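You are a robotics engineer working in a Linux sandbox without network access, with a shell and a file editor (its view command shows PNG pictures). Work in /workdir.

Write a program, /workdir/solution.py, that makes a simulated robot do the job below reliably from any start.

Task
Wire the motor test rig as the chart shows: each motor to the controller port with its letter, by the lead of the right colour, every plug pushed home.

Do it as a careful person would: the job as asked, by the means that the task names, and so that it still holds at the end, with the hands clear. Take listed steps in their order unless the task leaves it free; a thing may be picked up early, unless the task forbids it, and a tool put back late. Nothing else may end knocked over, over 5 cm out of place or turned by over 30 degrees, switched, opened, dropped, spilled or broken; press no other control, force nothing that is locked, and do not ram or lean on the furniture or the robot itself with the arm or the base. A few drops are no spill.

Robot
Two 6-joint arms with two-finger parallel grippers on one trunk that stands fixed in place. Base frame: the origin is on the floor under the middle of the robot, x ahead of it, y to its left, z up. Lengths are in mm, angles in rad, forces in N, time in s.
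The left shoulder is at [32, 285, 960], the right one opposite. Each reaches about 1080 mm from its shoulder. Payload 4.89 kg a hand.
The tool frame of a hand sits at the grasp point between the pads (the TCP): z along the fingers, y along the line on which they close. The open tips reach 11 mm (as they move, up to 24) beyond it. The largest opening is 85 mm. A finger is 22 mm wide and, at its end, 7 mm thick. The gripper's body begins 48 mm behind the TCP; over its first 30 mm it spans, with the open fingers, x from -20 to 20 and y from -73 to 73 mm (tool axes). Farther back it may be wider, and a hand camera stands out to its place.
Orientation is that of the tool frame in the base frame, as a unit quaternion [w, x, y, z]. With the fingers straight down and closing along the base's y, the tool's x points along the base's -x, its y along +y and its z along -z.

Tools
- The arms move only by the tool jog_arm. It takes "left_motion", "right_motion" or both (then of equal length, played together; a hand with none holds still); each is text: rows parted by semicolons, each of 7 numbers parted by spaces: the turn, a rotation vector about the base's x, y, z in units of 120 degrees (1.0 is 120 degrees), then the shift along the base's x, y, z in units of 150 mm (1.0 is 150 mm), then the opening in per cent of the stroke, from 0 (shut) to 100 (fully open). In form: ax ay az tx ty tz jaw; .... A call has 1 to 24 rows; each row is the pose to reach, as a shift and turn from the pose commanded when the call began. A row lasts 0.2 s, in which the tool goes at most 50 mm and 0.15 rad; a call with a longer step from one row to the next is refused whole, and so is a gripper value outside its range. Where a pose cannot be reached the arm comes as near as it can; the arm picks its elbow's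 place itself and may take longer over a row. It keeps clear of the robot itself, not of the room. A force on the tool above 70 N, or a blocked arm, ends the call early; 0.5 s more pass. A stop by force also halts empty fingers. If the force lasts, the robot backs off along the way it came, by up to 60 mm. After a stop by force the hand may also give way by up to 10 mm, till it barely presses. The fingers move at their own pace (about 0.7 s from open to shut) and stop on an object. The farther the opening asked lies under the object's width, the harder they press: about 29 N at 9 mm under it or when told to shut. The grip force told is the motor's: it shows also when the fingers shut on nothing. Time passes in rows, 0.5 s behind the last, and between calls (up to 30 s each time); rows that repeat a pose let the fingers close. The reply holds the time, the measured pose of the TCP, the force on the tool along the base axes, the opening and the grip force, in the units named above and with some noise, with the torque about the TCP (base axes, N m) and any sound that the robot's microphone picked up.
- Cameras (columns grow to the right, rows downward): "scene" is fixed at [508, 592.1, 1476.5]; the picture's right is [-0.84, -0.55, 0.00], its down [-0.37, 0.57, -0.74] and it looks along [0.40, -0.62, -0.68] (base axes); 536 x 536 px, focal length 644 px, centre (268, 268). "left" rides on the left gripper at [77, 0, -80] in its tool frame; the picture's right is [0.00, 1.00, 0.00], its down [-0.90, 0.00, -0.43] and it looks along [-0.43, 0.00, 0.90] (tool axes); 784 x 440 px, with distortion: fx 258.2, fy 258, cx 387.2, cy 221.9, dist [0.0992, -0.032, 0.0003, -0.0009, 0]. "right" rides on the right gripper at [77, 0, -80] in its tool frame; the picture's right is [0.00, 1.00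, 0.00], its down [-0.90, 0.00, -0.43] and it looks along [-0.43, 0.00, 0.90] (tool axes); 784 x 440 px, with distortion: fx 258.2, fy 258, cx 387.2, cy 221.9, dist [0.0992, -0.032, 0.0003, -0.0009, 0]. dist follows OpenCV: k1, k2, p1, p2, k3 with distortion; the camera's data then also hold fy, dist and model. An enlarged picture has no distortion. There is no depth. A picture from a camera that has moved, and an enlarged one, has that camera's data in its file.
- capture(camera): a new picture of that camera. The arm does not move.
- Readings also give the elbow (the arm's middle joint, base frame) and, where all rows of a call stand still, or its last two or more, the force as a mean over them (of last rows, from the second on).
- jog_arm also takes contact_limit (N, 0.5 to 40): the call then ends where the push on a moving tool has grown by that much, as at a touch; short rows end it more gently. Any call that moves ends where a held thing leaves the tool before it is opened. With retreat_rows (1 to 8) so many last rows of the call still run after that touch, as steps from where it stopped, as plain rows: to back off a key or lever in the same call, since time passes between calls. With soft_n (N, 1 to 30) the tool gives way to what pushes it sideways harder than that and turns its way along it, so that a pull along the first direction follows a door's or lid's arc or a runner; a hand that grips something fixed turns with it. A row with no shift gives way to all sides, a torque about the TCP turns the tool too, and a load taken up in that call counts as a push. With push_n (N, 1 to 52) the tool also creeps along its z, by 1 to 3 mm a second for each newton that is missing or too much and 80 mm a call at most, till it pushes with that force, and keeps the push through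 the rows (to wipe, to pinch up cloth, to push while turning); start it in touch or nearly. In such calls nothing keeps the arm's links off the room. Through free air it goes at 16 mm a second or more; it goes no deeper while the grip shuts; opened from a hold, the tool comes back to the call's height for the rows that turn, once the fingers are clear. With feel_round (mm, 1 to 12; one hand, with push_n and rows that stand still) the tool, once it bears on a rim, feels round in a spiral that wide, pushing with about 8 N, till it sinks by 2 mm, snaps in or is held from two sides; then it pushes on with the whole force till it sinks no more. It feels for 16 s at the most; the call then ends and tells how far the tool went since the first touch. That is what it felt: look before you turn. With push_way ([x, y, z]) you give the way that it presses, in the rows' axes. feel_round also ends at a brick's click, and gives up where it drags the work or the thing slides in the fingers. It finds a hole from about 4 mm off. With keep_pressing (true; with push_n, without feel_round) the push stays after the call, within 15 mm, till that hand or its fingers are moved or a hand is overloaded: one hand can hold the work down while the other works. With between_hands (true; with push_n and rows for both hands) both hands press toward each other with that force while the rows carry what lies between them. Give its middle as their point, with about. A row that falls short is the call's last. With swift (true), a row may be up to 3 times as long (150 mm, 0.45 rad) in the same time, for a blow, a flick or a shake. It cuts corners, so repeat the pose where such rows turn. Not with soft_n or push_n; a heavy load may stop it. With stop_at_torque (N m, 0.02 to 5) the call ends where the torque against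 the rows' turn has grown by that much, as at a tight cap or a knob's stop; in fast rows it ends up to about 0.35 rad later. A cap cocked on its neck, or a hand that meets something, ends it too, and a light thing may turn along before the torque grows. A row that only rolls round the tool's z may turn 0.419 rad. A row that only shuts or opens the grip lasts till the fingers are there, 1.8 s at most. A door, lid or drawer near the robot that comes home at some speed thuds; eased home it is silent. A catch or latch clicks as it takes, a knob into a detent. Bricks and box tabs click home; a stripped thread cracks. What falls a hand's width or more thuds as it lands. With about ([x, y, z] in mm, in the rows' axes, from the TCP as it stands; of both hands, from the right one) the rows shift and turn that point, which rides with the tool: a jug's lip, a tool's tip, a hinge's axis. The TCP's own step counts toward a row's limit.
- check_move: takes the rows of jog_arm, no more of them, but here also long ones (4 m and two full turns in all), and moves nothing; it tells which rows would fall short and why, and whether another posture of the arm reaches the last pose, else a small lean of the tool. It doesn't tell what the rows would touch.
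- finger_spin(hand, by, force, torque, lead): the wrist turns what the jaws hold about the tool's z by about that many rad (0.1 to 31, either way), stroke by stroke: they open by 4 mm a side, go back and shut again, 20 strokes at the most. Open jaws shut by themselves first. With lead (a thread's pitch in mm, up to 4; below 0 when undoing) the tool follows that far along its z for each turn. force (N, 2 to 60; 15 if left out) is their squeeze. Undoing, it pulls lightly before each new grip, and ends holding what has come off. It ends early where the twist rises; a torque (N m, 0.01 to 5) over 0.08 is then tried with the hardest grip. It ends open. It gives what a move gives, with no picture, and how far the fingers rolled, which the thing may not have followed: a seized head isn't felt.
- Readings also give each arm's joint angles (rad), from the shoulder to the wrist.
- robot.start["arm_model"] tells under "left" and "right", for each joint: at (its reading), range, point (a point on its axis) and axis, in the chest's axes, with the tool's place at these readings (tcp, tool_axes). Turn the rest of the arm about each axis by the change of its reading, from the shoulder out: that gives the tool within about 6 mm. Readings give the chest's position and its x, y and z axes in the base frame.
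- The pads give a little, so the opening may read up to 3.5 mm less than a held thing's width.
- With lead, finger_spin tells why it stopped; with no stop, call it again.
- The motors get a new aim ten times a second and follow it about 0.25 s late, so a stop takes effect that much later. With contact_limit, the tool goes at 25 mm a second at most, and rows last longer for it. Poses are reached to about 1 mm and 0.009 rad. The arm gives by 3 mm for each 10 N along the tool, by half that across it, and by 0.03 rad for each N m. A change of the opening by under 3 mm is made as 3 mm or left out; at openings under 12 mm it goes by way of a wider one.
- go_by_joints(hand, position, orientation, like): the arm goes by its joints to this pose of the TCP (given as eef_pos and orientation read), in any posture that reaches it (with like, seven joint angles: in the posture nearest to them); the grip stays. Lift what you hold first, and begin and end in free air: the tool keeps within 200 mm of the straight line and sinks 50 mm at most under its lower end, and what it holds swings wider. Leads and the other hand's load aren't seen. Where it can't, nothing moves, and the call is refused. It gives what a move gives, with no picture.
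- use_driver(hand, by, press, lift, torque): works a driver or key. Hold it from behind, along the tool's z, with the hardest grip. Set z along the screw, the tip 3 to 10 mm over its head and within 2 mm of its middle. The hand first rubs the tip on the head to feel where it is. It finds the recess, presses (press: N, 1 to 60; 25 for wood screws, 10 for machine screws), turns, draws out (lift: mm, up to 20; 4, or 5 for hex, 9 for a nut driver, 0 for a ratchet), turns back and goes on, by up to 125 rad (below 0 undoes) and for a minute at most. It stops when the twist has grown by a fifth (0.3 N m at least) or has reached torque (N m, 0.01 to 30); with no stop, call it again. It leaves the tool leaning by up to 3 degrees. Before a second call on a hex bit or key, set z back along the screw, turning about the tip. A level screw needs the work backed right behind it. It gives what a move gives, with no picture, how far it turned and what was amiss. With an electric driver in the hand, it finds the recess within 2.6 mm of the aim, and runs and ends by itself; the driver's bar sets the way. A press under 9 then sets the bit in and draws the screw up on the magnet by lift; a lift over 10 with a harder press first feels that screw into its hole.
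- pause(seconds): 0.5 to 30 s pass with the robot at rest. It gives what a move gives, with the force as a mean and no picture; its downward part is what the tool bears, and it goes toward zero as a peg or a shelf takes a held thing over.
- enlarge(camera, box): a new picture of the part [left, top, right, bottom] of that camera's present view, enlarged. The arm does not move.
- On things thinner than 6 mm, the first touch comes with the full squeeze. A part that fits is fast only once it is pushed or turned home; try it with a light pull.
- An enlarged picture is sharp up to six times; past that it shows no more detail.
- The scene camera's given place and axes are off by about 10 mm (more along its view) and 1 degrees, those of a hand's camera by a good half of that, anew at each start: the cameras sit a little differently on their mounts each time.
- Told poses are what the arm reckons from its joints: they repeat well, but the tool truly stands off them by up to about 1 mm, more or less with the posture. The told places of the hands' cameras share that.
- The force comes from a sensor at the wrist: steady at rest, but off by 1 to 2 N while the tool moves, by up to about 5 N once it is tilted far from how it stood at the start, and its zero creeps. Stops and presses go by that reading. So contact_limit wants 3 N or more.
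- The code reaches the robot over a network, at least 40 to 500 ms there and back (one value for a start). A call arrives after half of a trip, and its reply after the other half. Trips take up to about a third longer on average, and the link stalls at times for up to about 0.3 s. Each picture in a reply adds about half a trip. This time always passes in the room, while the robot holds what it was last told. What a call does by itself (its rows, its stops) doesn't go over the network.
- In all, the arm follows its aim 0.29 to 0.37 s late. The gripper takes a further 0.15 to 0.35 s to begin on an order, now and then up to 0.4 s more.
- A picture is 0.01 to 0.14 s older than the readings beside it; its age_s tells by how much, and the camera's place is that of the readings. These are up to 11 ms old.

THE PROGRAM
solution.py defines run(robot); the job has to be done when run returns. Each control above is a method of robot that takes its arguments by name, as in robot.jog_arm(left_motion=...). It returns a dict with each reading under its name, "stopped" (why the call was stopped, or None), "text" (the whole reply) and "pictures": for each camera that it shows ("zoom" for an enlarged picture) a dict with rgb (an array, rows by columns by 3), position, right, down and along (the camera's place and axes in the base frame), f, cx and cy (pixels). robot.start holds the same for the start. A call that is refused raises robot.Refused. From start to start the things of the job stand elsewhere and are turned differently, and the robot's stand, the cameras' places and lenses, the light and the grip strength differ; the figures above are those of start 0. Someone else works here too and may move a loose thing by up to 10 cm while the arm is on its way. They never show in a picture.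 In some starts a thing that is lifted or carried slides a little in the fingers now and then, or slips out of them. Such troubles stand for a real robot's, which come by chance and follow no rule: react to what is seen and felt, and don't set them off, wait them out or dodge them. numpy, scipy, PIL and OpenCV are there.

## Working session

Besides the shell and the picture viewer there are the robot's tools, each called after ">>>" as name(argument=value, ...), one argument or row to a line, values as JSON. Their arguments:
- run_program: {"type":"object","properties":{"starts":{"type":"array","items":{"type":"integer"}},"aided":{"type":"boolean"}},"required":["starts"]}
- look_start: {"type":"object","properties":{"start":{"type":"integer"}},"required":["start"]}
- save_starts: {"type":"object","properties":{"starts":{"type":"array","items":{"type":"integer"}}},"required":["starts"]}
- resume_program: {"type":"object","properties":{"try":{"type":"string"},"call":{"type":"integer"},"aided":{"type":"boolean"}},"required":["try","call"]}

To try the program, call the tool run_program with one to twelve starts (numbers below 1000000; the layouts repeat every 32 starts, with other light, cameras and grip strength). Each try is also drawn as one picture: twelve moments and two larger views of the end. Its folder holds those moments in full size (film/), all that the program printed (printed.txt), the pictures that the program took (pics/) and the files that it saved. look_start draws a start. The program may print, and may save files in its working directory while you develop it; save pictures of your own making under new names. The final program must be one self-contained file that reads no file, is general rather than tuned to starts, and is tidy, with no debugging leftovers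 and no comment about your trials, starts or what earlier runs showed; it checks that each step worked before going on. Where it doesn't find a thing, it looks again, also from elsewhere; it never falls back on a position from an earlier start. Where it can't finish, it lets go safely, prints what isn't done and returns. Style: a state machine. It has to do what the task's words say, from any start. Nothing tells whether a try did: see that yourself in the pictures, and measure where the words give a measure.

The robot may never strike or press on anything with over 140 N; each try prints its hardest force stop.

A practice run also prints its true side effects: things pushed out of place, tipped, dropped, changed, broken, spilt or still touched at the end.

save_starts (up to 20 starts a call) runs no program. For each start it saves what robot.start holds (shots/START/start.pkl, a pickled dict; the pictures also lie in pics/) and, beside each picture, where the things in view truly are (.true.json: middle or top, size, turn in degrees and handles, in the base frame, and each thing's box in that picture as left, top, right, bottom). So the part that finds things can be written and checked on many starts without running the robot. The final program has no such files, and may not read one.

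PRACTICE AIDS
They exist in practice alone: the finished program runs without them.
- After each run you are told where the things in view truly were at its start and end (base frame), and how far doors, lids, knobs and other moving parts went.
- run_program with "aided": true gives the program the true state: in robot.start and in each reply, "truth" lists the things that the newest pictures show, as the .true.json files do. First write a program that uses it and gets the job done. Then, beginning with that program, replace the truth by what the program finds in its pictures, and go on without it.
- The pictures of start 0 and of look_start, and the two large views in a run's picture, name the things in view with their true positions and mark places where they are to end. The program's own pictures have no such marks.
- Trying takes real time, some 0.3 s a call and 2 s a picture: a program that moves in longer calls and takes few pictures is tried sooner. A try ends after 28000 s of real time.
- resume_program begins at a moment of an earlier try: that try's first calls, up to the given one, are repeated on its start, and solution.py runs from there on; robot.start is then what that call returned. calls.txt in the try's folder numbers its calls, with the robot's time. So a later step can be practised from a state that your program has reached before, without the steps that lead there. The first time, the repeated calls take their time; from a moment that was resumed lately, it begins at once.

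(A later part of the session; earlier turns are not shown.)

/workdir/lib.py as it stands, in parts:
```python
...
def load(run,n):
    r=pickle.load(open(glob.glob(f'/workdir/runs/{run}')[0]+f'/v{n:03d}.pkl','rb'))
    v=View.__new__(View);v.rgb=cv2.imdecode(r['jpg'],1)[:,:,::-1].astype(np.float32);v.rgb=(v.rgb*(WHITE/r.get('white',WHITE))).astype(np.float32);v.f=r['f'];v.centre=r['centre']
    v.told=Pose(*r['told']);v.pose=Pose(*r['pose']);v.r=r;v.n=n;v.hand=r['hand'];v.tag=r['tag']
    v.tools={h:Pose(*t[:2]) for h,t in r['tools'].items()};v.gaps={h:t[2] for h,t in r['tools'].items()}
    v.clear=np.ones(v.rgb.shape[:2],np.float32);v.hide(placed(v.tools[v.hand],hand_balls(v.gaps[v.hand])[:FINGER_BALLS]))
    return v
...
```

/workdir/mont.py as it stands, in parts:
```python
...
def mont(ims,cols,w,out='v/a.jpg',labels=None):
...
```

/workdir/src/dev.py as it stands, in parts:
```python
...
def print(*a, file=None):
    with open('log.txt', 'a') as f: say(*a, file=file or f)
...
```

```bash
cd /workdir && cat src/d_leads.py src/f_plug.py
```

```text
# ---------------------------------------------------------------- leads on the bench

def hue_gap(rgb, colour):
    """Angle between each pixel's colour and a given one."""
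    length = np.linalg.norm(rgb, axis=-1) + 1e-3
    return np.arccos(np.clip(rgb @ unit(colour).astype(np.float32) / length, -1, 1))


def ground(level, scale):
    """The median of a 0..1 image over some 50 mm round each pixel."""
    shrink = min(1.0, 0.5 / scale)
    small = cv2.resize(np.clip(level, 0, 1) * 255, None, fx=shrink, fy=shrink, interpolation=cv2.INTER_AREA)
    small = cv2.medianBlur(small.astype(np.uint8), max(3, int(50 * scale * shrink) | 1))
    return cv2.resize(small.astype(np.float32) / 255, level.shape[::-1])


def lead_map(rgb, colour, scale):
    """How much each pixel looks like a slim thing of this colour (0..1), at scale pixels per mm."""
    rgb = blur(rgb, max(0.6, 0.4 * scale))
    gap = hue_gap(rgb, COLOURS[colour])
    if colour == "white":
        level = rgb.min(2) / (1.3 * WHITE) / (1 + (gap / (7 * DEG)) ** 2)
        return np.clip(np.log((level + 0.02) / np.maximum(ground(level, scale) + 0.02, 0.18)) / 0.7, 0, 1)
    level = np.clip(rgb.max(2) / (0.1 * WHITE) - 0.6, 0, 1) / (1 + (gap / (11 * DEG)) ** 4)
    return np.clip(level - ground(level, scale), 0, 1)


FAR = 170  # no point of a cord is farther from a plug


def spread(seeds, mask):
    """Distance in pixels from the seeds, measured inside the mask."""
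    distance = np.where(seeds, 0, FAR).astype(np.float32)
    reached = seeds.astype(np.uint8)
    for step in range(1, FAR):
        grown = cv2.dilate(reached, disc(1) if step % 3 else None) & mask
        distance[(grown > 0) & (reached == 0)] = step
        reached |= grown
    return distance


# Points along a cord; there, its azimuth toward the nearer plug, its straightness and its length to that plug;
# whether it reaches the rig; how much it looks like a whole lead.
Lead = collections.namedtuple("Lead", "spots courses straight from_plug pinned score")


class BenchMap:
    """The bench from straight above, one pixel a mm, made from one picture."""

    def __init__(self, view, centre, rig, chart):
        self.points = sheet(np.r_[centre[:2], rig.p[2] + 2], -Y, -X, 720, 520, 1.0)
        rgb, self.seen = view.sample(self.points), view.shows(self.points)
        outline = self.cells(view.on_level(view.project(rig.to_world(RIG_CORNERS)), rig.p[2]))
        self.rig = cv2.fillConvexPoly(np.zeros(self.seen.shape, np.uint8), cv2.convexHull(outline.astype(np.int32)), 1)
        paper = chart @ CHART_SHEET[0]
        eye = paper.to_local(view.pose.p)
        enter, leave = crossing(eye, paper.to_local(self.points) - eye, np.add(CHART_SHEET[1], 3))
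        self.seen &= (self.rig == 0) & ((enter > leave) | (leave < 0))
        plain = self.seen & (hue_gap(rgb, COLOURS["white"]) < 12 * DEG)
        if plain.sum() < 2000:
            raise Setback("the picture does not show the bench")
        bench = np.median(rgb[plain], axis=0)
        rgb[~self.seen] = bench
        self.maps = {c: lead_map(rgb, c, 1.0) for c in COLOURS}
        self.masks = {c: (m > 0.5).astype(np.uint8) for c, m in self.maps.items()}
        self.clutter = np.maximum.reduce([cv2.dilate(m, disc(1)) for m in self.masks.values()]).astype(np.float32)
        rgb = blur(rgb, 2.0)
        floor = (rgb @ [1.0, -1.25, 0] > 0) & self.seen
        beyond = floor.sum(1) > np.maximum(0.55 * self.seen.sum(1), 40)
        self.edge = self.points[beyond, 0, 0].max(initial=0.0)
        self.bare = self.seen & (hue_gap(rgb, bench) < 8 * DEG) & (rgb.max(2) > 0.4 * bench.max()) & (self.clutter == 0)

    def cells(self, points):
        """Column and row of points on the bench."""
        return (self.points[0, 0, :2] - np.asarray(points)[..., :2])[..., ::-1]

    def lead(self, colour):
        """The lead of a colour, or None if nothing in view looks like it."""
        own = cv2.morphologyEx(self.masks[colour], cv2.MORPH_CLOSE, disc(1))
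        others = np.maximum.reduce([m for c, m in self.masks.items() if c != colour])
        joined = own | cv2.dilate(others, disc(2)) & cv2.morphologyEx(cv2.dilate(own, disc(2)), cv2.MORPH_CLOSE, disc(9))
        thickness = cv2.distanceTransform(own, cv2.DIST_L2, 5)
        plugs = cv2.morphologyEx(own, cv2.MORPH_OPEN, disc(5))
        level = blur(self.maps[colour], 1.5)
        gy, gx = np.gradient(level)
        xx, yy, xy = blur(gx * gx, 4), blur(gy * gy, 4), blur(gx * gy, 4)
        across = 0.5 * np.arctan2(2 * xy, xx - yy)
        straight = np.hypot(xx - yy, 2 * xy) / (xx + yy + 1e-6)
        cell = np.stack(np.meshgrid(np.arange(own.shape[1]), np.arange(own.shape[0])), -1)
        step = np.stack([np.cos(across), np.sin(across)], -1)
        cord = ((level >= sample(level, cell + step)) & (level >= sample(level, cell - step)) & (straight > 0.5)
                & (thickness > 0.9) & (cv2.dilate(plugs, disc(3)) == 0))
        labels, count = ndimage.label(joined | cv2.dilate(self.rig, disc(3)), np.ones((3, 3)))
        length, bulk = (np.bincount(labels[m > 0], minlength=count + 1) for m in (cord, plugs))
        score = np.minimum(length, 280) - 0.3 * np.abs(bulk - 600) - 1000 * (bulk < 120)
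        score[0] = -np.inf
        best = score.argmax()
        pinned = bool(np.any(labels[self.rig > 0] == best))
        if score[best] < -30 or length[best] < (25 if pinned else 70):
            return None
        whole = (labels == best) & joined
        rows, columns = np.nonzero(whole)
        cut = np.s_[rows.min():rows.max() + 1, columns.min():columns.max() + 1]
        from_plug = np.zeros(own.shape)
        from_plug[cut] = spread(plugs[cut] & whole[cut], whole[cut])
        cord &= (whole > 0) & (from_plug < FAR)
        spots, distance = self.points[cord], from_plug[cord]
        courses = -across[cord]
        apart = spots[None] - spots[:, None]
        ahead = apart[..., 0] * np.cos(courses)[:, None] + apart[..., 1] * np.sin(courses)[:, None]
        rising = np.sum(ahead * (distance - distance[:, None]) * (np.linalg.norm(apart, axis=2) < 8), axis=1) > 0
        return Lead(spots, wrap(courses + math.pi * rising), straight[cord], distance, pinned, score[best])

    def unfit(self, colour):
        """How bad each pixel is as a place for the lead of a colour."""
        own = cv2.dilate(self.masks[colour], disc(5)) > 0
        taken = cv2.dilate((~self.bare & ~own).astype(np.uint8), disc(5))
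        return (taken + 4 * (cv2.dilate(self.rig, disc(12)) | (self.points[..., 0] < self.edge + 30))).astype(np.float32)

    def crowding(self, spot, course):
        """How much of the fingers' way round a spot on a cord is taken by leads (0..1)."""
        across = heading(course + math.pi / 2)
        cells = self.cells([sheet(spot + side * 11.5 * across, across, heading(course), 12, 28, 2.0) for side in (-1, 1)])
        return float(np.mean(sample(self.clutter, cells)))

    def crossed(self, colour, spot, course, length):
        """Whether another lead crosses the cord between a spot and its plug."""
        cells = self.cells(spot + np.arange(0, length + 15, 2.0)[:, None] * heading(course))
        return any(np.sum(sample(mask, cells)) > 1 for c, mask in self.masks.items() if c not in (colour, "white"))


def hooked_lead(views, colour, others, points, level):
    """Those of the points that lie on another lead which hangs on the lead of this colour; the bench is at level."""
    scales = [view.scale(points.mean(0)) for view in views]
    maps = {c: [cv2.dilate(lead_map(view.rgb, c, scale), disc(2 * scale)) for view, scale in zip(views, scales)]
            for c in (colour, *others)}

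    def aloft(tints):
        found = points
        for view, tint in zip(views, tints):
            found = found[view.shows(found) & (view.sample(found, tint) > 0.5)]
        for (view, _), (other, tint) in itertools.permutations(zip(views, tints)):
            below = view.on_level(view.project(found), level)
            found = found[~other.shows(below) | (other.sample(below, cv2.dilate(tint, disc(2))) < 0.3)]
        return found

    own, hooked = aloft(maps[colour]), points[:0]
    for c in others if len(own) else ():
        found = aloft([tint * (1 - mine) for tint, mine in zip(maps[c], maps[colour])])
        apart = cKDTree(own).query(found)[0]
        if len(found): print("  aloft", c, len(own), len(found), np.sum(apart < 25), np.sum(apart < 60))  #dbg
        if np.sum(apart < 25) > 12 and len(found) > max(70, len(hooked)):
            hooked = found
    return hooked


# ---------------------------------------------------------------- plugs

# Plug frame: in the middle of the body's front face, z along the blade, x across the broad faces' width.
PLUG_WIDE, PLUG_THIN, PLUG_BODY, BLADE = 15.0, 10.0, 17.0, 7.0
PLUG_PARTS = [(np.array([0, 0, -PLUG_BODY / 2]), np.array([PLUG_WIDE, PLUG_THIN, PLUG_BODY]) / 2),
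              (np.array([0, 0, BLADE / 2]), np.array([11.8, 4.8, BLADE]) / 2),
              (np.array([0, 0, -PLUG_BODY - 12]), np.array([2.6, 2.6, 12]))]
PINCH = 4.5  # so much of the body's front end is between the right fingers
BEVEL = 0.15
PLUG_MIDDLE = PLUG_PARTS[0][0]
FLIP = Pose(np.zeros(3), turn(Z * math.pi))  # a plug looks the same from behind


def plug_edges():
    """Points on the edges of body and blade, with each edge's direction, its two faces' normals and its part."""
    rows = []
    for part, (middle, half) in enumerate(PLUG_PARTS[:2]):
        for along in range(3):
            first, second = np.eye(3)[(along + 1) % 3], np.eye(3)[(along + 2) % 3]
            for a, b in itertools.product((first, -first), (second, -second)):
                if part == 0 or (a + b)[2] >= 0:
                    rows += [(middle + (a + b) * (half - BEVEL) + t * np.eye(3)[along], np.eye(3)[along], a, b, [part] * 3)
                             for t in np.linspace(1.2 - half[along], half[along] - 1.2, int(half[along] * 1.2) + 1)]
    points, directions, first, second, part = np.array(rows).transpose(1, 0, 2)
    return points, directions, first, second, part[:, 0]


PLUG_EDGES = plug_edges()


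def finger_boxes(tool, gap):
    """Frames and half sizes of a hand's two finger ends, with a little to spare."""
    return [(tool @ Pose([0, side * (gap / 2 + 4), TIP - 24], np.eye(3)), np.array([12.2, 3.7, 25.2])) for side in (-1, 1)]


def visible_edges(view, plug, fingers=(), with_blade=False):
    """The plug's edge points in view, their outward normals in the picture, and which are on its outline."""
    points, directions, first, second, part = PLUG_EDGES
    sight = plug.to_local(view.pose.p) - points
    sight /= np.linalg.norm(sight, axis=1, keepdims=True)
    facing = np.column_stack([np.sum(first * sight, 1), np.sum(second * sight, 1)])
    outline = facing.min(1) < 0
    shown = np.where(outline, facing.max(1) > 0, facing.min(1) > 0.15)
    start = points + (BEVEL + 0.05) * (first + second)
    for frame, half in fingers:
        enter, leave = crossing(frame.to_local(plug.to_world(start)), sight @ plug.R.T @ frame.R, half)
        shown &= (enter > leave) | (leave < 0)
    for n, (middle, half) in enumerate(PLUG_PARTS):
        enter, leave = crossing(start - middle, sight, half)
        shown &= (enter > leave) | (leave < 0) & (n < 2)
        outline &= (enter > leave) | (part == n) if with_blade else part == 0
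    world = plug.to_world(points)
    shown &= view.shows(world)
    pixels = view.project(world[shown])
    along = view.project(plug.to_world(points + directions)[shown]) - pixels
    normals = along[:, ::-1] * [1, -1] / (np.linalg.norm(along, axis=1, keepdims=True) + 1e-9)
    outward = view.project(plug.to_world(points + first + second)[shown]) - pixels
    normals *= np.where(np.sum(normals * outward, 1, keepdims=True) < 0, -1, 1)
    return world[shown], pixels, normals, outline[shown]


class Sighting:
    """A picture, prepared for finding plugs of one colour near a point."""

    def __init__(self, view, colour, near, fingers=()):
        self.view, self.scale, self.fingers = view, view.scale(near), fingers
        self.map, self.with_blade = lead_map(view.rgb, colour, self.scale), colour == "white"
        self.tones = np.sqrt(blur(view.rgb, max(0.5, 0.12 * self.scale)) / WHITE + 0.01)

    def edge_offsets(self, plug, slip, reach, fine):
        """How far (mm) the picture's edges lie from the plug's, and how clear they are."""
        world, pixels, normals, outline = visible_edges(self.view, plug, self.fingers, self.with_blade)
        if not fine:
            world, pixels, normals, outline = world[outline], pixels[outline], normals[outline], outline[outline]
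        step, side = (0.125, 3) if fine else (0.5, 3)
        steps = np.arange(-round(reach / step) - side, round(reach / step) + side + 1) * step
        if not len(world):
            return world, normals, np.zeros(0), np.zeros(0)
        lines = pixels[:, None] + (slip + normals[:, None] * steps[:, None]) * self.scale

        def fall(profile):
            count = len(steps) - 2 * side
            return sum(profile[:, side - k:][:, :count] - profile[:, side + k:][:, :count]
                       for k in range(1, side + 1)) / side

        if fine:
            contrast = np.linalg.norm(fall(sample(self.tones, lines)), axis=2)
            strength = contrast / (contrast.max(1, keepdims=True) + 0.03)
        else:
            strength = np.maximum(fall(sample(self.map, lines)), 0)
        offsets = steps[side:-side]
        strength = strength * np.exp(-0.5 * (offsets / reach) ** 2)
        best = strength.argmax(1)
        peak = np.maximum(strength - 0.7 * strength.max(1, keepdims=True), 0)
        peak *= np.abs(np.arange(len(offsets)) - best[:, None]) <= side
        return world, normals, peak @ offsets / (peak.sum(1) + 1e-9), strength.max(1)

    def fill(self, plug, slip=0.0):
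        """How well the colour fills the plug's body and stops at its outline (0..1)."""
        _, pixels, normals, outline = visible_edges(self.view, plug, self.fingers, self.with_blade)
        if outline.sum() < 6:
            return 0.0
        inside, outside = (sample(self.map, pixels[outline] + self.scale * (slip + d * normals[outline]))
                           for d in (-1.2, 1.5))
        return float(np.mean(inside) - np.mean(outside))

    def tail(self, plug, slip=0.0):
        """How well the colour shows where the cord leaves the plug (0..1)."""
        pixels = self.view.project(plug.to_world([(0, 0, -PLUG_BODY - d) for d in (4, 8, 12, 16)]))
        return float(np.mean(sample(self.map, pixels + self.scale * slip)))


# A plug's pose; by how much (mm) each picture shows it aside of that; the share of its edges found in each.
Fit = collections.namedtuple("Fit", "plug slips agreement")


def fit_plug(sightings, plug, reaches, fine, firmness=(0.02,) * 6, slips=()):
    """Move a plug pose until its edges lie on the pictures'; firmness holds it to where it began.

    Each picture may slip a little as a whole, so that a swing or a camera's error does not twist the result.
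    """
    start, count = plug, len(sightings)
    slips = np.vstack([np.reshape(slips, (-1, 2)), np.zeros((count - len(slips), 2))])
    firmness = np.r_[firmness, np.full(2 * count, 0.4 if count > 1 else 1e3)]
    for reach in reaches:
        middle, rows, offsets, weights = plug.to_world(PLUG_MIDDLE), [], [], []
        for n, sighting in enumerate(sightings):
            world, normals, offset, strength = sighting.edge_offsets(plug, slips[n], reach, fine)
            camera = sighting.view.pose
            v = camera.to_local(world)
            push = np.column_stack([normals, -np.sum(normals * v[:, :2], 1) / v[:, 2]]) @ camera.R.T
            push *= (sighting.view.f / sighting.scale / v[:, 2])[:, None]
            rows.append(np.hstack([push @ plug.R, np.cross(world - middle, push) @ plug.R / 10,
                                   np.kron(np.eye(count)[n], normals)]))
            offsets.append(offset)
            weights.append(strength ** 2)
        ends = np.cumsum([len(offset) for offset in offsets])
        rows, offsets, weights = np.vstack(rows), np.concatenate(offsets), np.concatenate(weights)
        drift = np.r_[(middle - start.to_world(PLUG_MIDDLE)) @ plug.R, 10 * turn_between(start.R, plug.R) @ plug.R,
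                      slips.ravel()]
        change = np.zeros(len(drift))
        for tolerance in (reach, reach / 2, reach / 4, reach / 4):
            trust = weights / (1 + ((offsets - rows @ change) / tolerance) ** 2)
            change = np.linalg.solve(rows.T * trust @ rows + np.diag(firmness + 0.03),
                                     rows.T * trust @ offsets - firmness * drift)
        plug = plug.turned(plug.R @ change[3:6] / 10, middle).shifted(plug.R @ change[:3])
        slips += change[6:].reshape(-1, 2)
        found = np.split(np.sqrt(weights) * (np.abs(offsets - rows @ change) < 0.3), ends[:-1])
    return Fit(plug, slips, np.array([part.sum() / max(len(part), 1) for part in found]))


def polish(sightings, fit, reaches=(1.0, 0.7, 0.7, 0.5)):
    """The best of several fits that begin a little turned about the plug's axis."""
    fits = [fit_plug(sightings, fit.plug @ Pose(np.zeros(3), turn(Z * spin * DEG)), reaches, True, slips=fit.slips)
            for spin in (0, -4, 4, -9, 9)]
    return max(fits, key=lambda fit: fit.agreement.mean())


def find_plug(sightings, expected, reach):
    """The best fit for a plug that hangs within reach (mm) of the expected one, and its score."""
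    steps = np.arange(-reach, reach + 1, 3.0)
    grid = expected.to_world(PLUG_MIDDLE) + np.stack(np.meshgrid(steps, steps, steps, indexing="ij"), -1)
    solids = [blur(cv2.erode(blur(s.map, 0.7 * s.scale), disc(2.8 * s.scale)), 1.5 * s.scale) * s.view.clear
              for s in sightings]
    score = np.prod([0.05 + s.view.sample(grid, solid) * s.view.shows(grid) for s, solid in zip(sightings, solids)], 0)
    peaks = np.argwhere((score == ndimage.maximum_filter(score, 7)) & (score > 0.25 ** len(sightings)))
    score *= 1 - 0.25 * np.linalg.norm(grid - expected.to_world(PLUG_MIDDLE), axis=-1) / reach
    window = sheet(np.zeros(2), np.array([1, 0]), np.array([0, 1]), 17, 17, 1.0).reshape(-1, 2) + 0.5
    best = (0.0, None)
    for peak in sorted(map(tuple, peaks), key=lambda p: -score[p])[:6]:
        masses = [sample(solid, s.view.project(grid[peak]) + window * s.scale) ** 2 + 1e-6
                  for s, solid in zip(sightings, solids)]
        slips = [mass @ window / mass.sum() for mass in masses]
        tilts = [np.zeros(3), *(0.5 * RING[::2] @ expected.R.T)]
        poses = [turn(tilt) @ expected.R @ turn(Z * spin) for tilt in tilts for spin in np.arange(4) * math.pi / 4]
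        poses = [Pose(grid[peak] - R @ (PLUG_MIDDLE + d * Z), R) for R in poses for d in (0, 3)]

        def looks(pose, slips):
            return np.mean([0.5 * s.fill(pose, d) + 0.3 * s.tail(pose, d) for s, d in zip(sightings, slips)])

        for pose in sorted(poses, key=lambda p: -looks(p, slips))[:10]:
            fit = fit_plug(sightings, pose, (5, 3, 2, 2), False, slips=slips)
            for plug in (fit.plug, fit.plug.backed(3)):
                fine = fit_plug(sightings, plug, (1.5, 1.0, 0.7), True, slips=fit.slips)
                merit = fine.agreement.mean() + looks(fine.plug, fine.slips) - 0.03 * max(0, np.abs(fine.slips).max() - 2)
                best = max(best, (merit, fine), key=lambda pair: pair[0])
    merit, fit = best
    if fit is not None:
        plug = fit.plug if fit.plug.R[:, 0] @ expected.R[:, 0] > 0 else fit.plug @ FLIP
        fit = polish(sightings, fit._replace(plug=plug))
    return fit, merit


def squared(plug, across):
    """A plug turned so that the faces nearest to being square to a direction are so exactly."""
    shares = across @ plug.R
    axis = np.abs(shares).argmax()
    return plug.turned(cross(plug.R[:, axis] * np.sign(shares[axis]), across), plug.to_world(PLUG_MIDDLE))


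def nose_grip(slant):
    """The tool pose in the plug's frame that pinches the narrow faces' front end, from the side and a little above."""
    R = axes(math.sin(slant) * Z - math.cos(slant) * Y, Z)
    return Pose(-PINCH * Z - R @ [-11, 0, TIP - 9], R)


def plug_grip(slant, side, short=3.0):
    """The tool pose in the plug's frame: slanted from the plug's axis toward one side, the camera by the blade.

    The fingers' foremost corners stay short of the body's front face by so many mm.
    """
    R = axes(math.cos(slant) * Z - math.sin(slant) * side, Z)
    return Pose(-short * Z - R @ [11, 0, TIP], R)
```

```bash
cd /workdir && cat src/b_rig.py src/c_chart.py; cat ed.py lib.py st.py pv.py pk.py lg.py; cat src/probe9.py src/probe10.py
```

```text
# ---------------------------------------------------------------- the rig

BENCH_HEIGHT = 750.0  # first guess; the rig's sockets give the measured one
PORT_PITCH, MOTOR_PITCH, ROW_GAP = 36.0, 57.0, 60.0
PORT_HEIGHT, MOTOR_HEIGHT = 44.0, 68.0
# Socket mouths, ports first, from left to right. Rig frame: on the bench under the middle port, x to the motors.
SOCKETS = np.array([(0, PORT_PITCH * k, PORT_HEIGHT) for k in (2, 1, 0, -1, -2)]
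                   + [(ROW_GAP, MOTOR_PITCH * k, MOTOR_HEIGHT) for k in (2, 1, 0, -1, -2)])
RIG_CORNERS = np.array([(x, y, z) for x, z in ((-41, 0), (-41, 12), (45, 70), (100, 66), (112, 42), (112, 0))
                        for y in (-147, 147)])
# Middles and half sizes of the board, the controller, its ports and the motors.
RIG_BOXES = [((35, 0, 5), (76, 146, 5)), ((-10, 0, 17), (25, 100, 17)), ((0, 0, 22), (10, 82, 22)),
             ((72, 0, 31), (26, 138, 31)), ((60, 0, 34), (10, 124, 34))]


def find_slots(view):
    """Pixel middles of the dark, convex holes in bright patches."""
    grey = blur(view.rgb.min(2), 0.7)
    reach = int(view.f / 25) | 1
    bright = (grey > 0.58 * cv2.dilate(grey, np.ones((reach, reach), np.uint8))) & (grey > 40)
    contours, tree = cv2.findContours(bright.astype(np.uint8), cv2.RETR_CCOMP, cv2.CHAIN_APPROX_NONE)
    middles = []
    for contour, links in zip(contours, tree[0] if contours else ()):
        m = cv2.moments(contour)
        size = m["m00"] / view.f ** 2
        if links[3] >= 0 and 1e-4 < size < 8e-3 and m["m00"] > 0.88 * cv2.contourArea(cv2.convexHull(contour)):
            middles.append((m["m10"] / m["m00"], m["m01"] / m["m00"]))
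    return np.array(middles).reshape(-1, 2)


def match_slots(view, slots, rig, tolerance):
    """The sockets that have a slot within tolerance (mm) of where they should show, and those slots."""
    if not len(slots):
        return np.zeros(0, int), slots
    sockets = rig.to_world(SOCKETS)
    apart = np.linalg.norm(view.project(sockets)[:, None] - slots, axis=2) / view.scale(sockets.mean(0))
    seen = np.flatnonzero(apart.min(1) < tolerance)
    return seen, slots[apart.argmin(1)[seen]]


def pair_slots(view, rig):
    """Like match_slots, for a camera or a rig that may be off by some 30 mm."""
    slots = find_slots(view)
    expected = view.project(rig.to_world(SOCKETS))
    scale = view.scale(rig.to_world(SOCKETS.mean(0)))
    shifts = sorted((s - e for s in slots for e in expected if norm(s - e) < 34 * scale), key=norm) or [np.zeros(2)]
    shift = max(shifts, key=lambda d: len(match_slots(view, slots - d, rig, 7)[0]))
    seen, pixels = match_slots(view, slots - shift, rig, 7)
    if len(seen) < 5 or seen.min() > 4 or seen.max() < 5:
        return seen[:0], pixels[:0]
    warp = cv2.estimateAffine2D(pixels + shift, expected[seen], ransacReprojThreshold=2.5 * scale)[0]
    if warp is None:
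        return seen[:0], pixels[:0]
    seen, pixels = match_slots(view, slots @ warp[:, :2].T + warp[:, 2], rig, 3)
    return seen, np.linalg.solve(warp[:, :2], (pixels - warp[:, 2]).T).T


def rig_frame(x):
    return Pose(x[:3], turn(Z * x[3]))


def spot_rig(view):
    """The rig's frame from one picture, or None."""
    slots = find_slots(view)
    best, most = None, 6
    for bench in BENCH_HEIGHT + np.array([0, -25, 25, -50, 50]):
        points = view.on_level(slots, bench + PORT_HEIGHT)
            for steps in (2, 3, 4):
                if abs(norm(a - b) / steps - PORT_PITCH) > 2.5:
                    continue
                for first in range(5 - steps):
                    middle = a + (b - a) * (2 - first) / steps
                    x = np.r_[middle[:2], bench, azimuth(a - b) - math.pi / 2]
                    count = len(match_slots(view, slots, rig_frame(x), 7)[0])
                    if count > most:
                        best, most = x, count
    if best is None:
        return None
    seen, pixels = match_slots(view, slots, rig_frame(best), 7)
    return rig_frame(least_squares(lambda x: (view.project(rig_frame(x).to_world(SOCKETS[seen])) - pixels).ravel(),
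                                   best, loss="soft_l1").x)


def calibrate(views, rig):
    """Fit the rig's frame and how the cameras sit on their mounts to pictures (hand, view) of the slots."""
    matches = [(hand, view, *pair_slots(view, rig)) for hand, view in views]
    matches = [m for m in matches if len(m[2]) >= 5]
    if sum(m[0] == "left" for m in matches) < 3 or sum(m[0] == "right" for m in matches) < 1:
        raise Setback("too few pictures show the rig's sockets")

    def mounts(x):
        return {h: Pose(m[:3], turn(m[3:] / 300)) for h, m in zip(HANDS, x[4:].reshape(2, 6))}

    def misfit(x):
        sockets, mount, out = rig_frame(x).to_world(SOCKETS), mounts(x), []
        for hand, view, seen, pixels in matches:
            view.pose = view.told @ mount[hand]
            out.append((view.project(sockets[seen]) - pixels).ravel() * (1.0 if hand == "left" else 0.3))
        return np.concatenate(out + [0.15 * x[4:]])

    fit = least_squares(misfit, np.r_[rig.p, azimuth(rig.R[:, 0]), np.zeros(12)], loss="soft_l1", x_scale="jac")
    if np.median(np.abs(misfit(fit.x))) > 1.2:
        raise Setback("the pictures of the rig do not agree")
    return rig_frame(fit.x), mounts(fit.x)


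def socket_white(views, rig):
    """The colour in which these pictures show the white sockets."""
    rims = rig.to_world(SOCKETS[:, None] + [[0, 6, 0], [0, -6, 0]]).reshape(-1, 3)
    return np.median(np.vstack([view.sample(rims[view.shows(rims)]) for view in views]), axis=0)


def track_rig(view, rig, empty):
    """The rig's frame, brought up to date by the slots of its empty sockets, and the sockets that were seen."""
    slots, empty = find_slots(view), np.array(empty)
    if not len(slots):
        return rig, []
    sockets, yaw = rig.to_world(SOCKETS[empty]), azimuth(rig.R[:, 0])
    found = np.array([view.on_level(slots, z) for z in sockets[:, 2]])

    def pairs(x):
        apart = np.linalg.norm(found - rig_frame(x).to_world(SOCKETS[empty])[:, None], axis=2)
        seen = np.flatnonzero(apart.min(1) < 4.5)
        return seen, found[seen, apart.argmin(1)[seen]]

    def merit(x):
        moved = norm(x[:3] - rig.p) + 100 * abs(x[3] - yaw)
        return len(pairs(x)[0]) - moved / 150 - 1.1 * (moved > 12)

    guesses = [np.r_[rig.p, yaw]]
    for k, spin in itertools.product(range(len(empty)), np.arange(-30, 31, 2) * DEG):
        origins = found[k] - turn(Z * (yaw + spin)) @ SOCKETS[empty[k]]
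        guesses += [np.r_[origin, yaw + spin] for origin in origins if norm(origin - rig.p) < 140]
    best = max(guesses, key=merit)
    seen, points = pairs(best)
    if not len(seen):
        return rig, []
    flat = least_squares(lambda v: np.r_[(rig_frame([*v[:2], rig.p[2], v[2]]).to_world(SOCKETS[empty[seen]]) - points).ravel(),
                                         20 * (v[2] - best[3])], best[[0, 1, 3]], loss="soft_l1", x_scale=[1, 1, 0.01]).x
    return rig_frame([*flat[:2], rig.p[2], flat[2]]), list(empty[seen])


# ---------------------------------------------------------------- letters and the chart

STROKES = {"X": [(0, 0, 1, 1), (1, 0, 0, 1)],
           "Y": [(0, 0, .5, .55), (1, 0, .5, .55), (.5, .55, .5, 1)],
           "Z": [(0, 0, 1, 0), (1, .05, 0, .95), (0, 1, 1, 1)],
           "E": [(0, 0, 0, 1), (0, 0, 1, 0), (0, .5, .9, .5), (0, 1, 1, 1)],
           "F": [(0, 0, 0, 1), (0, 0, 1, 0), (0, .52, .9, .52)]}
LETTERS = list(STROKES)
COLOURS = {"red": (.8, .11, .12), "green": (.19, .57, .24), "blue": (.12, .29, .78), "yellow": (.97, .82, .17),
           "white": (1, 1, 1)}
TILE_SPAN, TILE_PITCH = 300.0, 42.3  # between the chart's two columns of letter tiles, and between its rows
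CHART_SHEET = (Pose([0, -37, 0], np.eye(3)), (212, 152, 5))  # its middle and half size, in the chart's frame


def glyph_vector(mask):
    cut = mask[rows.min():rows.max() + 1, columns.min():columns.max() + 1].astype(np.float32)
    small = blur(cv2.resize(cut, (20, 20), interpolation=cv2.INTER_AREA), 1.0)
    return unit(small.ravel() - small.mean())


def letter_scores(ink):
    """How well the main mark in an upright patch (ink is high) fits each letter."""
    rows, columns = ink.shape
    core = ink[rows // 5:-rows // 5, columns // 5:-columns // 5]
    labels, count = ndimage.label(ink > np.mean(np.percentile(core, [8, 92])))
    inner = labels[rows // 4:-rows // 4, columns // 4:-columns // 4]
    if not count or not inner.any():
        return np.zeros(len(LETTERS))
    mark = glyph_vector(labels == np.bincount(inner[inner > 0]).argmax())
    scores = []
    for letter in LETTERS:
        fits = []
        for width in (34, 60):
            drawn = np.zeros((100, 100), np.uint8)
            for x0, y0, x1, y1 in STROKES[letter]:
                cv2.line(drawn, (int(15 + x0 * width), int(15 + y0 * 70)), (int(15 + x1 * width), int(15 + y1 * 70)), 1, 14)
            fits.append(glyph_vector(drawn) @ mark)
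        scores.append(max(fits))
    return np.array(scores)


def assign(scores, names, least, what):
    """Give each row of scores its own name; every one has to be a clear reading."""
    rows, columns = linear_sum_assignment(-scores)
    if scores[rows, columns].min() < least or np.sum(scores.argmax(1) != columns) > 1:
        raise Setback(f"could not read {what}")
    return [names[c] for c in columns]


def read_rig(views, rig):
    """The letters of the five ports and of the five motors, from left to right."""
    right, back = -rig.R[:, 1], rig.R[:, 0]
    ports, motors = np.zeros((2, len(views), 5, len(LETTERS)))
    for (n, view), k in itertools.product(enumerate(views), range(5)):
        patch = sheet(rig.to_world(SOCKETS[k] + [-20, 0, -9]), right, -back, 17, 19, 0.3)
        if view.shows(patch).all():
            ports[n, k] = letter_scores(view.sample(patch).mean(2))
        patch = sheet(rig.to_world(SOCKETS[5 + k] + [-12, 0, -32]), right, -Z, 19, 19, 0.3)
        if view.shows(patch).all() and (view.pose.p - patch[0, 0]) @ back < -60:
            motors[n, k] = letter_scores(-view.sample(patch).mean(2))
    return (assign(ports.max(0), LETTERS, 0.5, "the ports' letters"),
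            assign(motors.max(0), LETTERS, 0.5, "the motors' letters"))


def find_tiles(view):
    """Pixel middles of the chart's letter tiles as five rows (top first) of two (left first)."""
    rgb = blur(view.rgb, 0.8)
    paper = cv2.dilate(rgb.mean(2), np.ones((61, 61), np.uint8))
    dark = (rgb.max(2) + np.ptp(rgb, axis=2) < 0.55 * paper).astype(np.uint8)
    contours, tree = cv2.findContours(cv2.morphologyEx(dark, cv2.MORPH_OPEN, disc(1)), cv2.RETR_CCOMP,
                                      cv2.CHAIN_APPROX_NONE)
    tiles = []
    for contour, links in zip(contours, tree[0] if contours else ()):
        m = cv2.moments(contour)
        if links[3] < 0 <= links[2] and 1e-3 < m["m00"] / view.f ** 2 < 5e-2:
            sides = cv2.minAreaRect(contour)[1]
            if m["m00"] > 0.7 * sides[0] * sides[1] and max(sides) < 2.6 * min(sides):
                tiles.append((m["m10"] / m["m00"], m["m01"] / m["m00"]))
    tiles, columns = np.array(tiles).reshape(-1, 2), []
    height = view.rays(tiles)[:, 2] / np.linalg.norm(view.rays(tiles), axis=1)
    for top, bottom in itertools.permutations(range(len(tiles)), 2):
        line = tiles[bottom] - tiles[top]
        share = (tiles - tiles[top]) @ line / (line @ line)
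        off = np.linalg.norm(tiles - tiles[top] - share[:, None] * line, axis=1)
        on = np.flatnonzero((off < 0.03 * norm(line)) & (share > -0.01) & (share < 1.01))
        if height[top] > height[bottom] and len(on) == 5 and np.abs(np.diff(np.sort(share[on])) - 0.25).max() < 0.09:
            columns.append(tiles[on[np.argsort(share[on])]])
    if len(columns) != 2:
        raise Setback("could not find the chart")
    if cross(view.rays(columns[0][2]), view.rays(columns[1][2]))[2] > 0:
        columns.reverse()
    return np.stack(columns, axis=1)


def read_chart(view):
    """The lead colour for each letter, and the chart's frame (x right, y down the sheet)."""
    pixels = find_tiles(view)
    tiles = np.array([[(side * TILE_SPAN / 2, row * TILE_PITCH, 0) for side in (-1, 1)] for row in range(-2, 3)])
    lens = np.array([[view.f, 0, view.centre[0]], [0, view.f, view.centre[1]], [0, 0, 1]])
    _, rotvec, shift = cv2.solvePnP(tiles.reshape(-1, 3), pixels.reshape(-1, 2), lens, None)
    chart = view.pose @ Pose(shift.ravel(), turn(rotvec))
    right, down = chart.R[:, 0], chart.R[:, 1]
    letters, colours = [], []
    for row in tiles:
        letters.append(np.mean([letter_scores(view.sample(sheet(tile, right, down, 30, 35, 0.5)).mean(2))
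                                for tile in chart.to_world(row)], axis=0))
        band = np.median(view.sample(sheet(chart.to_world(row.mean(0)), right, down, 220, 36, 1.5)), axis=1)
        tints = band / np.percentile(band, 90, axis=0)
        stripe = tints[np.argsort(np.ptp(tints, axis=1))[-4:]].mean(0)
        colours.append([unit(stripe) @ unit(c) for c in COLOURS.values()])
    return dict(zip(assign(np.array(letters), LETTERS, 0.5, "the chart's letters"),
                    assign(np.array(colours), list(COLOURS), 0.9, "the chart's colours"))), chart
def sub(f,a,b):
    t=open(f).read();assert t.count(a)==1,(f,a,t.count(a));open(f,'w').write(t.replace(a,b))
def cut(f,a,b,new):
    t=open(f).read();assert t.count(a)==1,(f,a,t.count(a));i=t.index(a);j=t.index(b,i) if b else len(t);open(f,'w').write(t[:i]+new+t[j:])
A,B,C,D,E,F,H=['/workdir/src/'+n+'.py' for n in 'a_core b_rig c_chart d_leads e_room f_plug h_job'.split()]
import glob,pickle,os,time
for _f in sorted(glob.glob('/workdir/src/[a-h]_*.py')):
    if os.path.basename(_f)[1]=='_': exec(compile(open(_f).read(),_f,'exec'))
from mont import mont
np.set_printoptions(precision=2,suppress=True,linewidth=200)
def load(run,n):
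    r=pickle.load(open(glob.glob(f'/workdir/runs/{run}')[0]+f'/v{n:03d}.pkl','rb'))
    v=View.__new__(View);v.rgb=cv2.imdecode(r['jpg'],1)[:,:,::-1].astype(np.float32);v.rgb=(v.rgb*(WHITE/r.get('white',WHITE))).astype(np.float32);v.f=r['f'];v.centre=r['centre']
    v.told=Pose(*r['told']);v.pose=Pose(*r['pose']);v.r=r;v.n=n;v.hand=r['hand'];v.tag=r['tag']
    v.tools={h:Pose(*t[:2]) for h,t in r['tools'].items()};v.gaps={h:t[2] for h,t in r['tools'].items()}
    v.clear=np.ones(v.rgb.shape[:2],np.float32);v.hide(placed(v.tools[v.hand],hand_balls(v.gaps[v.hand])[:FINGER_BALLS]))
    return v
def loadall(run): return [load(run,int(f[-7:-4])) for f in sorted(glob.glob(f'/workdir/runs/{run}/v???.pkl'))]
def bgr(v): return np.ascontiguousarray(np.clip(v.rgb if hasattr(v,'rgb') else v,0,255).astype(np.uint8)[:,:,::-1])
def dots(im,uv,col=(255,0,255),r=2):
    for u in np.reshape(uv,(-1,2)): cv2.circle(im,(int(u[0]*8),int(u[1]*8)),int(r*8),col,-1,cv2.LINE_AA,3)
    return im
def crop(v,plug,w=50,edges=True,extra=None):
    c=v.project(plug.to_world(PLUG_MIDDLE));s=v.scale(plug.p);k=300/(w*s)
    M=np.array([[k,0,150-k*c[0]],[0,k,150-k*c[1]]]);im=cv2.warpAffine(bgr(v),M,(300,300),flags=cv2.INTER_CUBIC)
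    if edges: dots(im,visible_edges(v,plug)[1]*k+M[:,2],r=.9)
    if extra is not None: dots(im,v.project(extra)*k+M[:,2],(0,255,255),r=1.2)
    return im
exec(open('/workdir/src/dev.py').read().split('# ---- hooks')[0])
exec(open('lib.py').read())
import zlib,io
class _U(pickle.Unpickler):
    def persistent_load(self, k): return None if k == 'robot' else globals()[k[1:]]
def state(f): return _U(io.BytesIO(zlib.decompress(open(glob.glob(f)[0],'rb').read()))).load()[0]

def cases(kind):
    import re
    out=[]
    for f in sorted(glob.glob('runs/*/log.txt')):
        run=f.split('/')[1]
        if run<'024': continue
        for l in open(f):
            w=l.split()
            if re.match('-- '+kind,l): out.append((run,int(w[4]),int(w[6]),w[2]))
    return out
import sys
exec(open('lib.py').read())
run=sys.argv[1];ns=[int(x) for x in sys.argv[4:]]
A=[load(run,n) for n in ns]
mont([bgr(v) for v in A],int(sys.argv[2]),int(sys.argv[3]),labels=[f'{v.n} {v.tag}' for v in A])
import sys,glob,cv2,os
from mont import mont
fs=sorted(glob.glob(f'/workdir/runs/{sys.argv[1]}/peek_*.jpg'))
if len(sys.argv)>4: fs=fs[int(sys.argv[4]):int(sys.argv[5])]
mont([cv2.imread(f) for f in fs],int(sys.argv[2]),int(sys.argv[3]),labels=[os.path.basename(f)[5:-4] for f in fs])
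import sys,re,glob
for run in sys.argv[2:]:
  for d in sorted(glob.glob(f'/workdir/runs/{run}')):
    print('==',d.split('/')[-1])
    for l in open(d+'/log.txt'):
        if re.match(sys.argv[1],l):
            l=re.sub(r'(\d\.\d\d)\d+',r'\1',l.rstrip());l=re.sub(r' +',' ',l).replace("the left tool went since the first touch: ","").replace("'stopped in row 3 (left hand): it sank and bears again, or is held from two sides; the comm'","sank")
            print(l[:170])

def run(robot):
    job, state = begin(robot)
    hands = job.hands
    def push_home(socket):
        hands.settle("left", job.seat(socket, BLADE + 3))
        R0 = hands.measured("left").R
        def show(tag):
            m = hands.measured("left")
            say(tag, 'off', job.rig.to_local((m @ job.held["left"]).p) - SOCKETS[socket], 'rot', turn_between(R0, m.R) @ job.rig.R / DEG, 'F', hands.force("left") @ job.rig.R, 't', hands.reply['clock'], [s[-40:] for s in said(job)])
            snap = hands.heard('snap')
            say('   truth', [(job.rig.to_local(c) - SOCKETS[socket], y, t) for c, y, t in truth_of(job) if norm(job.rig.to_local(c) - SOCKETS[socket]) < 40])
            return snap
        def press(force, **o):
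            hands.play({"left": [hands.aim["left"]] * 3}, push_n=force, push_way=[0, 0, -1], **o)
            return show((force, o))
        press(12)
        press(10, feel_round=5)
        plug = hands.measured("left") @ job.held["left"]
        goal = job.seat(socket); goal = goal.shifted(plug.to_world([0, 0, BLADE]) - (goal @ job.held["left"]).to_world([0, 0, BLADE]) + 0.5 * Z)
        hands.move("left", goal, rest=2); show('straight')
        for force in (16, 24, 32, 40):
            if press(force): break
        raise Setback('end')
    job.push_home = push_home
    try: state()
    except Setback as e: say(e)

def run(robot):
    job, state = begin(robot)
    hands = job.hands
    def inhand(tag):
        TAG[0] = tag
        tool = hands.measured("left")
        hands.look("left", (tool @ job.held["left"]).to_world([0, 0, -5]), 60)
        t = sorted(truth_of(job), key=lambda t: norm(t[0] - tool.p))[0]
        say(tag, _N[0], 'truth in plug frame', (tool @ job.held["left"]).to_local(t[0]), t[1:])
    def push_home(socket):
        inhand('pre')
        hands.settle("left", job.seat(socket, BLADE + 3))
        inhand('settled')
        raise Setback('end')
    job.push_home = push_home
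    inhand('first')
    try: state()
    except Setback as e: say(e)
```

```bash
cd /workdir && ls runs | tail -30 | tr '\n' ' '; grep -h "push_n" runs/028*/moves.txt | head -3 | cut -c1-900; echo; grep -h "push_n" runs/03[0-6]*/moves.txt | head -8 | cut -c1-700; grep -h "gap 0\.[0-9]\|gap -0" runs/028*/moves.txt | sed 's/.*gap \([-0-9.]*\).*/\1/' | sort | uniq -c
```

```text
027_start10 027_start11 027_start12 027_start15 027_start20 027_start28 027_start3 027_start7 027_start8 027_start9 028_start0 028_start10 028_start18 028_start19 028_start20 028_start27 028_start28 028_start3 028_start4 028_start5 028_start8 028_start9 029_start18 030_start3 031_start4 032_start4 033_start3 034_start18 035_start4 036_start3 #145 292.0 rt769 push_home<plug_motor<steps<run left 3 [753.9  22.6 856.4] [755.2  21.6 846.4] F [1.  0.2 0.5] gap 14.8 {'push_n': 18, 'push_way': [0, 0, -1], 'feel_round': 5} stopped in row 3 (left hand): it sank and bears again, or is held from two sides; the commanded pose is now the measured one ['the left tool went since the first touch: [0.5, 0.1, -5.5]', 'heard: snap', 'stopped in row 3 (left hand): it sank and bears again, or is held from two sides; the commanded pose is now the measured one']
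#168 337.9 rt844 push_home<plug_port<steps<run left 3 [721.9 179.  832.9] [719.9 179.2 822.4] F [0.6 0.  1.1] gap 10.0 {'push_n': 18, 'push_way': [0, 0, -1], 'feel_round': 5} stopped in row 3 (left hand): it sank and bears again, or is held from two sides; the commanded pose is now the measured one ['the left tool went since the first touch: [-1.7, 0.3, -6.0]', 'heard: snap', 'stopped in row 3 (left hand): it sank and bears again, or is held from two sides; the commanded pose is now the measured one']
#178 349.7 rt924 push_home<plug_motor<steps<run left 3 [802.2 102.3 854.7] [803.8 102.4 844.9] F [-0.4 -1.   0.9] gap 14.8 {'push_n': 18, 'push_way': [0, 0, -1], 'feel_round': 5} stopped in row 3 (left hand): it sank and bears again, or is held from two sides; the commanded pose is now the measured one ['the left tool went since the first touch: [1.0, -0.5, -5.5]', 'heard: snap', 'stopped in row 3 (left hand): it sank and bears again, or is held from two sides; the commanded pose is now the measured one']

#215 480.2 rt718 push_home<plug_port<run<<module> left 3 [760.8 220.1 831.4] [761.3 220.4 827.3] F [-2.   0.5 10.9] gap 9.9 {'push_n': 8, 'push_way': [0, 0, -1]}  
#217 482.3 rt723 push_home<plug_port<run<<module> left 3 [761.3 220.4 827.3] [761.1 220.4 827.2] F [-2.2  0.9 16.3] gap 9.9 {'push_n': 16, 'push_way': [0, 0, -1]}  
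#219 484.4 rt728 push_home<plug_port<run<<module> left 3 [761.1 220.4 827.2] [760.7 220.1 821.6] F [-4.1 -0.8 16.1] gap 9.9 {'push_n': 24, 'push_way': [0, 0, -1]}  ['heard: snap']
#70 141.5 rt151 push_home<plug_motor<run<<module> left 3 [821.6 184.4 855.2] [821.1 184.3 852.5] F [-2.4 -1.7 10.7] gap 14.8 {'push_n': 8, 'push_way': [0, 0, -1]}  
#72 143.7 rt154 push_home<plug_motor<run<<module> left 3 [821.1 184.3 852.5] [821.  184.4 852.5] F [-4.1 -2.  16.2] gap 14.8 {'push_n': 16, 'push_way': [0, 0, -1]}  
#74 145.8 rt157 push_home<plug_motor<run<<module> left 3 [821.  184.4 852.5] [821.  184.5 852.4] F [-6.1 -2.3 24.2] gap 14.8 {'push_n': 24, 'push_way': [0, 0, -1]}  
#76 147.9 rt160 push_home<plug_motor<run<<module> left 3 [821.  184.5 852.4] [821.1 184.5 852.4] F [-8.  -3.2 32.7] gap 14.8 {'push_n': 32, 'push_way': [0, 0, -1]}  
#78 150.0 rt162 push_home<plug_motor<run<<module> left 3 [821.1 184.5 852.4] [821.1 184.7 852.4] F [-9.7 -2.9 40.2] gap 14.8 {'push_n': 40, 'push_way': [0, 0, -1]}  
      2 0.0
      2 0.4
      6 0.8
```

```bash
cd /workdir && cat k19.py; cat mont.py; ls shots | tr '\n' ' '; ls shots/3; python3 - <<'E'
import json,glob
t=json.load(open(glob.glob('shots/3/*/*scene*.true.json')[0] if glob.glob('shots/3/*/*scene*.true.json') else glob.glob('shots/3/*scene*.true.json')[0]))
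print(type(t)); 
th=t['things'] if isinstance(t,dict) else t
for x in th: print({k:v for k,v in x.items() if k not in('box',)})
E
```

```text
exec(open('st.py').read())
ims=[];lab=[]
for s in (0,5,8,28):
    run=f'028_start{s}'
    L=open(f'runs/{run}/log.txt').read().split('\n')
    print(s,[l for l in L[:40] if l.startswith(('lay','touch','-- draw','-- pick','-- clear','-- choose'))][:9])
    i=[k for k,l in enumerate(L) if l.startswith('-- draw_out')][0]
    n0=int(L[i].split()[6]); n1=int([l for l in L if l.startswith('-- pick_cord')][0].split()[6])-1
    job=state(f'runs/{run}/state_*_pick_cord.bin')
    for n in (n0,n1):
        v=load(run,n); pts=sheet(job.rig.p+[60,-280,2],-Y,-X,720,520,1.0)
        im=bgr(v.sample(pts)*v.shows(pts)[...,None]); ims.append(im);lab.append(f'{s} {n}')
mont(ims,4,480,labels=lab)
import sys,pickle,cv2,numpy as np
def mont(ims,cols,w,out='v/a.jpg',labels=None):
    t=[]
    for k,i in enumerate(ims):
        i=cv2.resize(i,(w,round(i.shape[0]*w/i.shape[1])),interpolation=cv2.INTER_AREA if i.shape[1]>w else cv2.INTER_CUBIC)
        if labels: cv2.putText(i,str(labels[k]),(4,16),0,0.55,(255,0,255),2)
        t.append(i)
    rows=[]
    for k in range(0,len(t),cols):
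        r=t[k:k+cols];h=max(i.shape[0] for i in r)
        r=[np.pad(i,((0,h-i.shape[0]),(0,0),(0,0))) for i in r]+[np.zeros((h,w,3),np.uint8)]*(cols-len(r))
        rows.append(np.hstack(r))
    cv2.imwrite(out,np.vstack(rows),[cv2.IMWRITE_JPEG_QUALITY,92])
if __name__=='__main__':
    d=pickle.load(open(sys.argv[1],'rb'));ks=sys.argv[4:] or list(d)
    mont([np.ascontiguousarray(d[k]['rgb'][:,:,::-1]) for k in ks],int(sys.argv[2]),int(sys.argv[3]),labels=ks)
0 1 10 11 12 13 14 15 16 17 18 19 2 20 21 22 23 24 25 26 27 28 29 3 30 31 4 5 6 7 8 9 pics
start.pkl
<class 'dict'>
{'name': 'red lead', 'centre': [835.0, 6.0, 754.0], 'corners': [[912.0, 9.0, 755.0], [773.0, 23.0, 752.0], [772.0, -1.0, 752.0], [909.0, -10.0, 756.0]], 'top_z': 756.0}
{'name': 'red plug', 'centre': [927.0, 7.0, 755.0], 'size': [10.0, 15.0, 25.0], 'yaw': -42.0, 'tilt': 90, 'foot_top_z': [750.0, 760.0]}
{'name': 'red plug', 'centre': [924.0, -10.0, 755.0], 'size': [10.0, 15.0, 25.0], 'yaw': -179.0, 'tilt': 86, 'foot_top_z': [750.0, 761.0]}
{'name': 'green lead', 'centre': [861.0, -41.0, 753.0], 'corners': [[935.0, -62.0, 755.0], [808.0, 1.0, 755.0], [796.0, -20.0, 757.0], [920.0, -92.0, 755.0]], 'top_z': 757.0}
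{'name': 'green plug', 'centre': [949.0, -69.0, 755.0], 'size': [10.0, 15.0, 25.0], 'yaw': -113.0, 'tilt': 90, 'foot_top_z': [750.0, 760.0]}
{'name': 'green plug', 'centre': [934.0, -100.0, 755.0], 'size': [10.0, 15.0, 25.0], 'yaw': -57.0, 'tilt': 90, 'foot_top_z': [750.0, 760.0]}
{'name': 'blue lead', 'centre': [743.0, -135.0, 752.0], 'corners': [[821.0, -127.0, 755.0], [685.0, -115.0, 752.0], [680.0, -141.0, 752.0], [817.0, -161.0, 755.0]], 'top_z': 755.0}
{'name': 'blue plug', 'centre': [836.0, -129.0, 755.0], 'size': [10.0, 15.0, 25.0], 'yaw': -7.0, 'tilt': 90, 'foot_top_z': [750.0, 760.0]}
{'name': 'blue plug', 'centre': [832.0, -163.0, 755.0], 'size': [10.0, 15.0, 25.0], 'yaw': -4.0, 'tilt': 90, 'foot_top_z': [750.0, 760.0]}
{'name': 'yellow lead', 'centre': [904.0, -261.0, 752.0], 'corners': [[981.0, -253.0, 755.0], [970.0, -221.0, 755.0], [837.0, -271.0, 752.0], [844.0, -294.0, 752.0]], 'top_z': 755.0}
{'name': 'yellow plug', 'centre': [985.0, -216.0, 755.0], 'size': [10.0, 15.0, 25.0], 'yaw': 23.0, 'tilt': 90, 'foot_top_z': [750.0, 760.0]}
{'name': 'yellow plug', 'centre': [996.0, -248.0, 755.0], 'size': [10.0, 15.0, 25.0], 'yaw': 17.0, 'tilt': 90, 'foot_top_z': [750.0, 760.0]}
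{'name': 'white lead', 'centre': [727.0, -273.0, 752.0], 'corners': [[805.0, -260.0, 755.0], [662.0, -257.0, 752.0], [660.0, -282.0, 752.0], [803.0, -294.0, 755.0]], 'top_z': 755.0}
{'name': 'white plug', 'centre': [820.0, -261.0, 755.0], 'size': [10.0, 15.0, 25.0], 'yaw': 1.0, 'tilt': 90, 'foot_top_z': [750.0, 760.0]}
{'name': 'white plug', 'centre': [818.0, -295.0, 755.0], 'size': [10.0, 15.0, 25.0], 'yaw': -5.0, 'tilt': 90, 'foot_top_z': [750.0, 760.0]}
{'name': 'motor test rig', 'centre': [810.0, 187.0, 783.0], 'size': [290.0, 150.0, 66.0], 'yaw': -85.0, 'tilt': 0, 'foot_top_z': [750.0, 816.0]}
```

```bash
cd /workdir && cat > k21.py <<'E'
import json,glob,cv2,numpy as np,math
from mont import mont
C=dict(red=(0,0,255),green=(0,170,0),blue=(255,80,0),yellow=(0,220,255),white=(255,255,255))
ims=[]
for s in range(32):
    f=[g for g in glob.glob(f'shots/pics/*.true.json')+glob.glob(f'shots/{s}/*.true.json') if 'scene' in g and (f'/{s}/' in g or f'start{s}_' in g or f'/{s}_' in g or f'{s:03d}' in g)]
    f=f or glob.glob(f'shots/pics/*')
    t=json.load(open(f[0]));th=t['things'] if isinstance(t,dict) else t
    rig=[x for x in th if x['name']=='motor test rig'][0]
    im=np.full((480,700,3),90,np.uint8)
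    P=lambda p:(int(rig['centre'][1]+60-p[1]),int(rig['centre'][0]+280-p[0]))
    a=math.radians(rig['yaw']);u=np.array([math.cos(a),math.sin(a)]);v=np.array([-u[1],u[0]])
    cv2.polylines(im,[np.array([P(np.array(rig['centre'][:2])+i*145*u+j*75*v) for i,j in((1,1),(1,-1),(-1,-1),(-1,1))])],True,(0,0,0),2)
    for x in th:
        c=x['name'].split()[0]
        if x['name'].endswith('lead') and 'corners' in x: cv2.polylines(im,[np.array([P(p) for p in x['corners']])],False,C[c],3)
        if x['name'].endswith('plug'): cv2.circle(im,P(x['centre']),8,C[c],-1)
    ims.append(im)
mont(ims,6,330,labels=list(range(32)))
E
ls shots/pics | head -8; python3 k21.py
```

```text
ls: cannot access 'shots/pics': No such file or directory
Traceback (most recent call last):
  File "/workdir/k21.py", line 8, in <module>
    t=json.load(open(f[0]));th=t['things'] if isinstance(t,dict) else t
                     ~^^^
IndexError: list index out of range
```

```bash
cd /workdir && ls shots/3/ shots/3/*; ls pics | head -5; ls shots/pics* 2>/dev/null | head; find shots pics -name '*scene*.true.json' | head -3; find shots -name '*.true.json' | wc -l
```

```text
shots/3/start.pkl

shots/3/:
pics
start.pkl

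shots/3/pics:
000_left.json
000_left.png
000_left.true.json
000_right.json
000_right.png
000_right.true.json
000_scene.json
000_scene.png
000_scene.true.json
shots/3/pics/000_scene.true.json
shots/23/pics/000_scene.true.json
shots/8/pics/000_scene.true.json
96
```

```bash
cd /workdir && sed -i "s#^    f=\[g.*#    f=[f'shots/{s}/pics/000_scene.true.json']#; /f=f or glob/d" k21.py && python3 k21.py
```

```text
Traceback (most recent call last):
  File "/workdir/k21.py", line 8, in <module>
    rig=[x for x in th if x['name']=='motor test rig'][0]
        ~~~~~~~~~~~~~~~~~~~~~~~~~~~~~~~~~~~~~~~~~~~~~~^^^
IndexError: list index out of range
```

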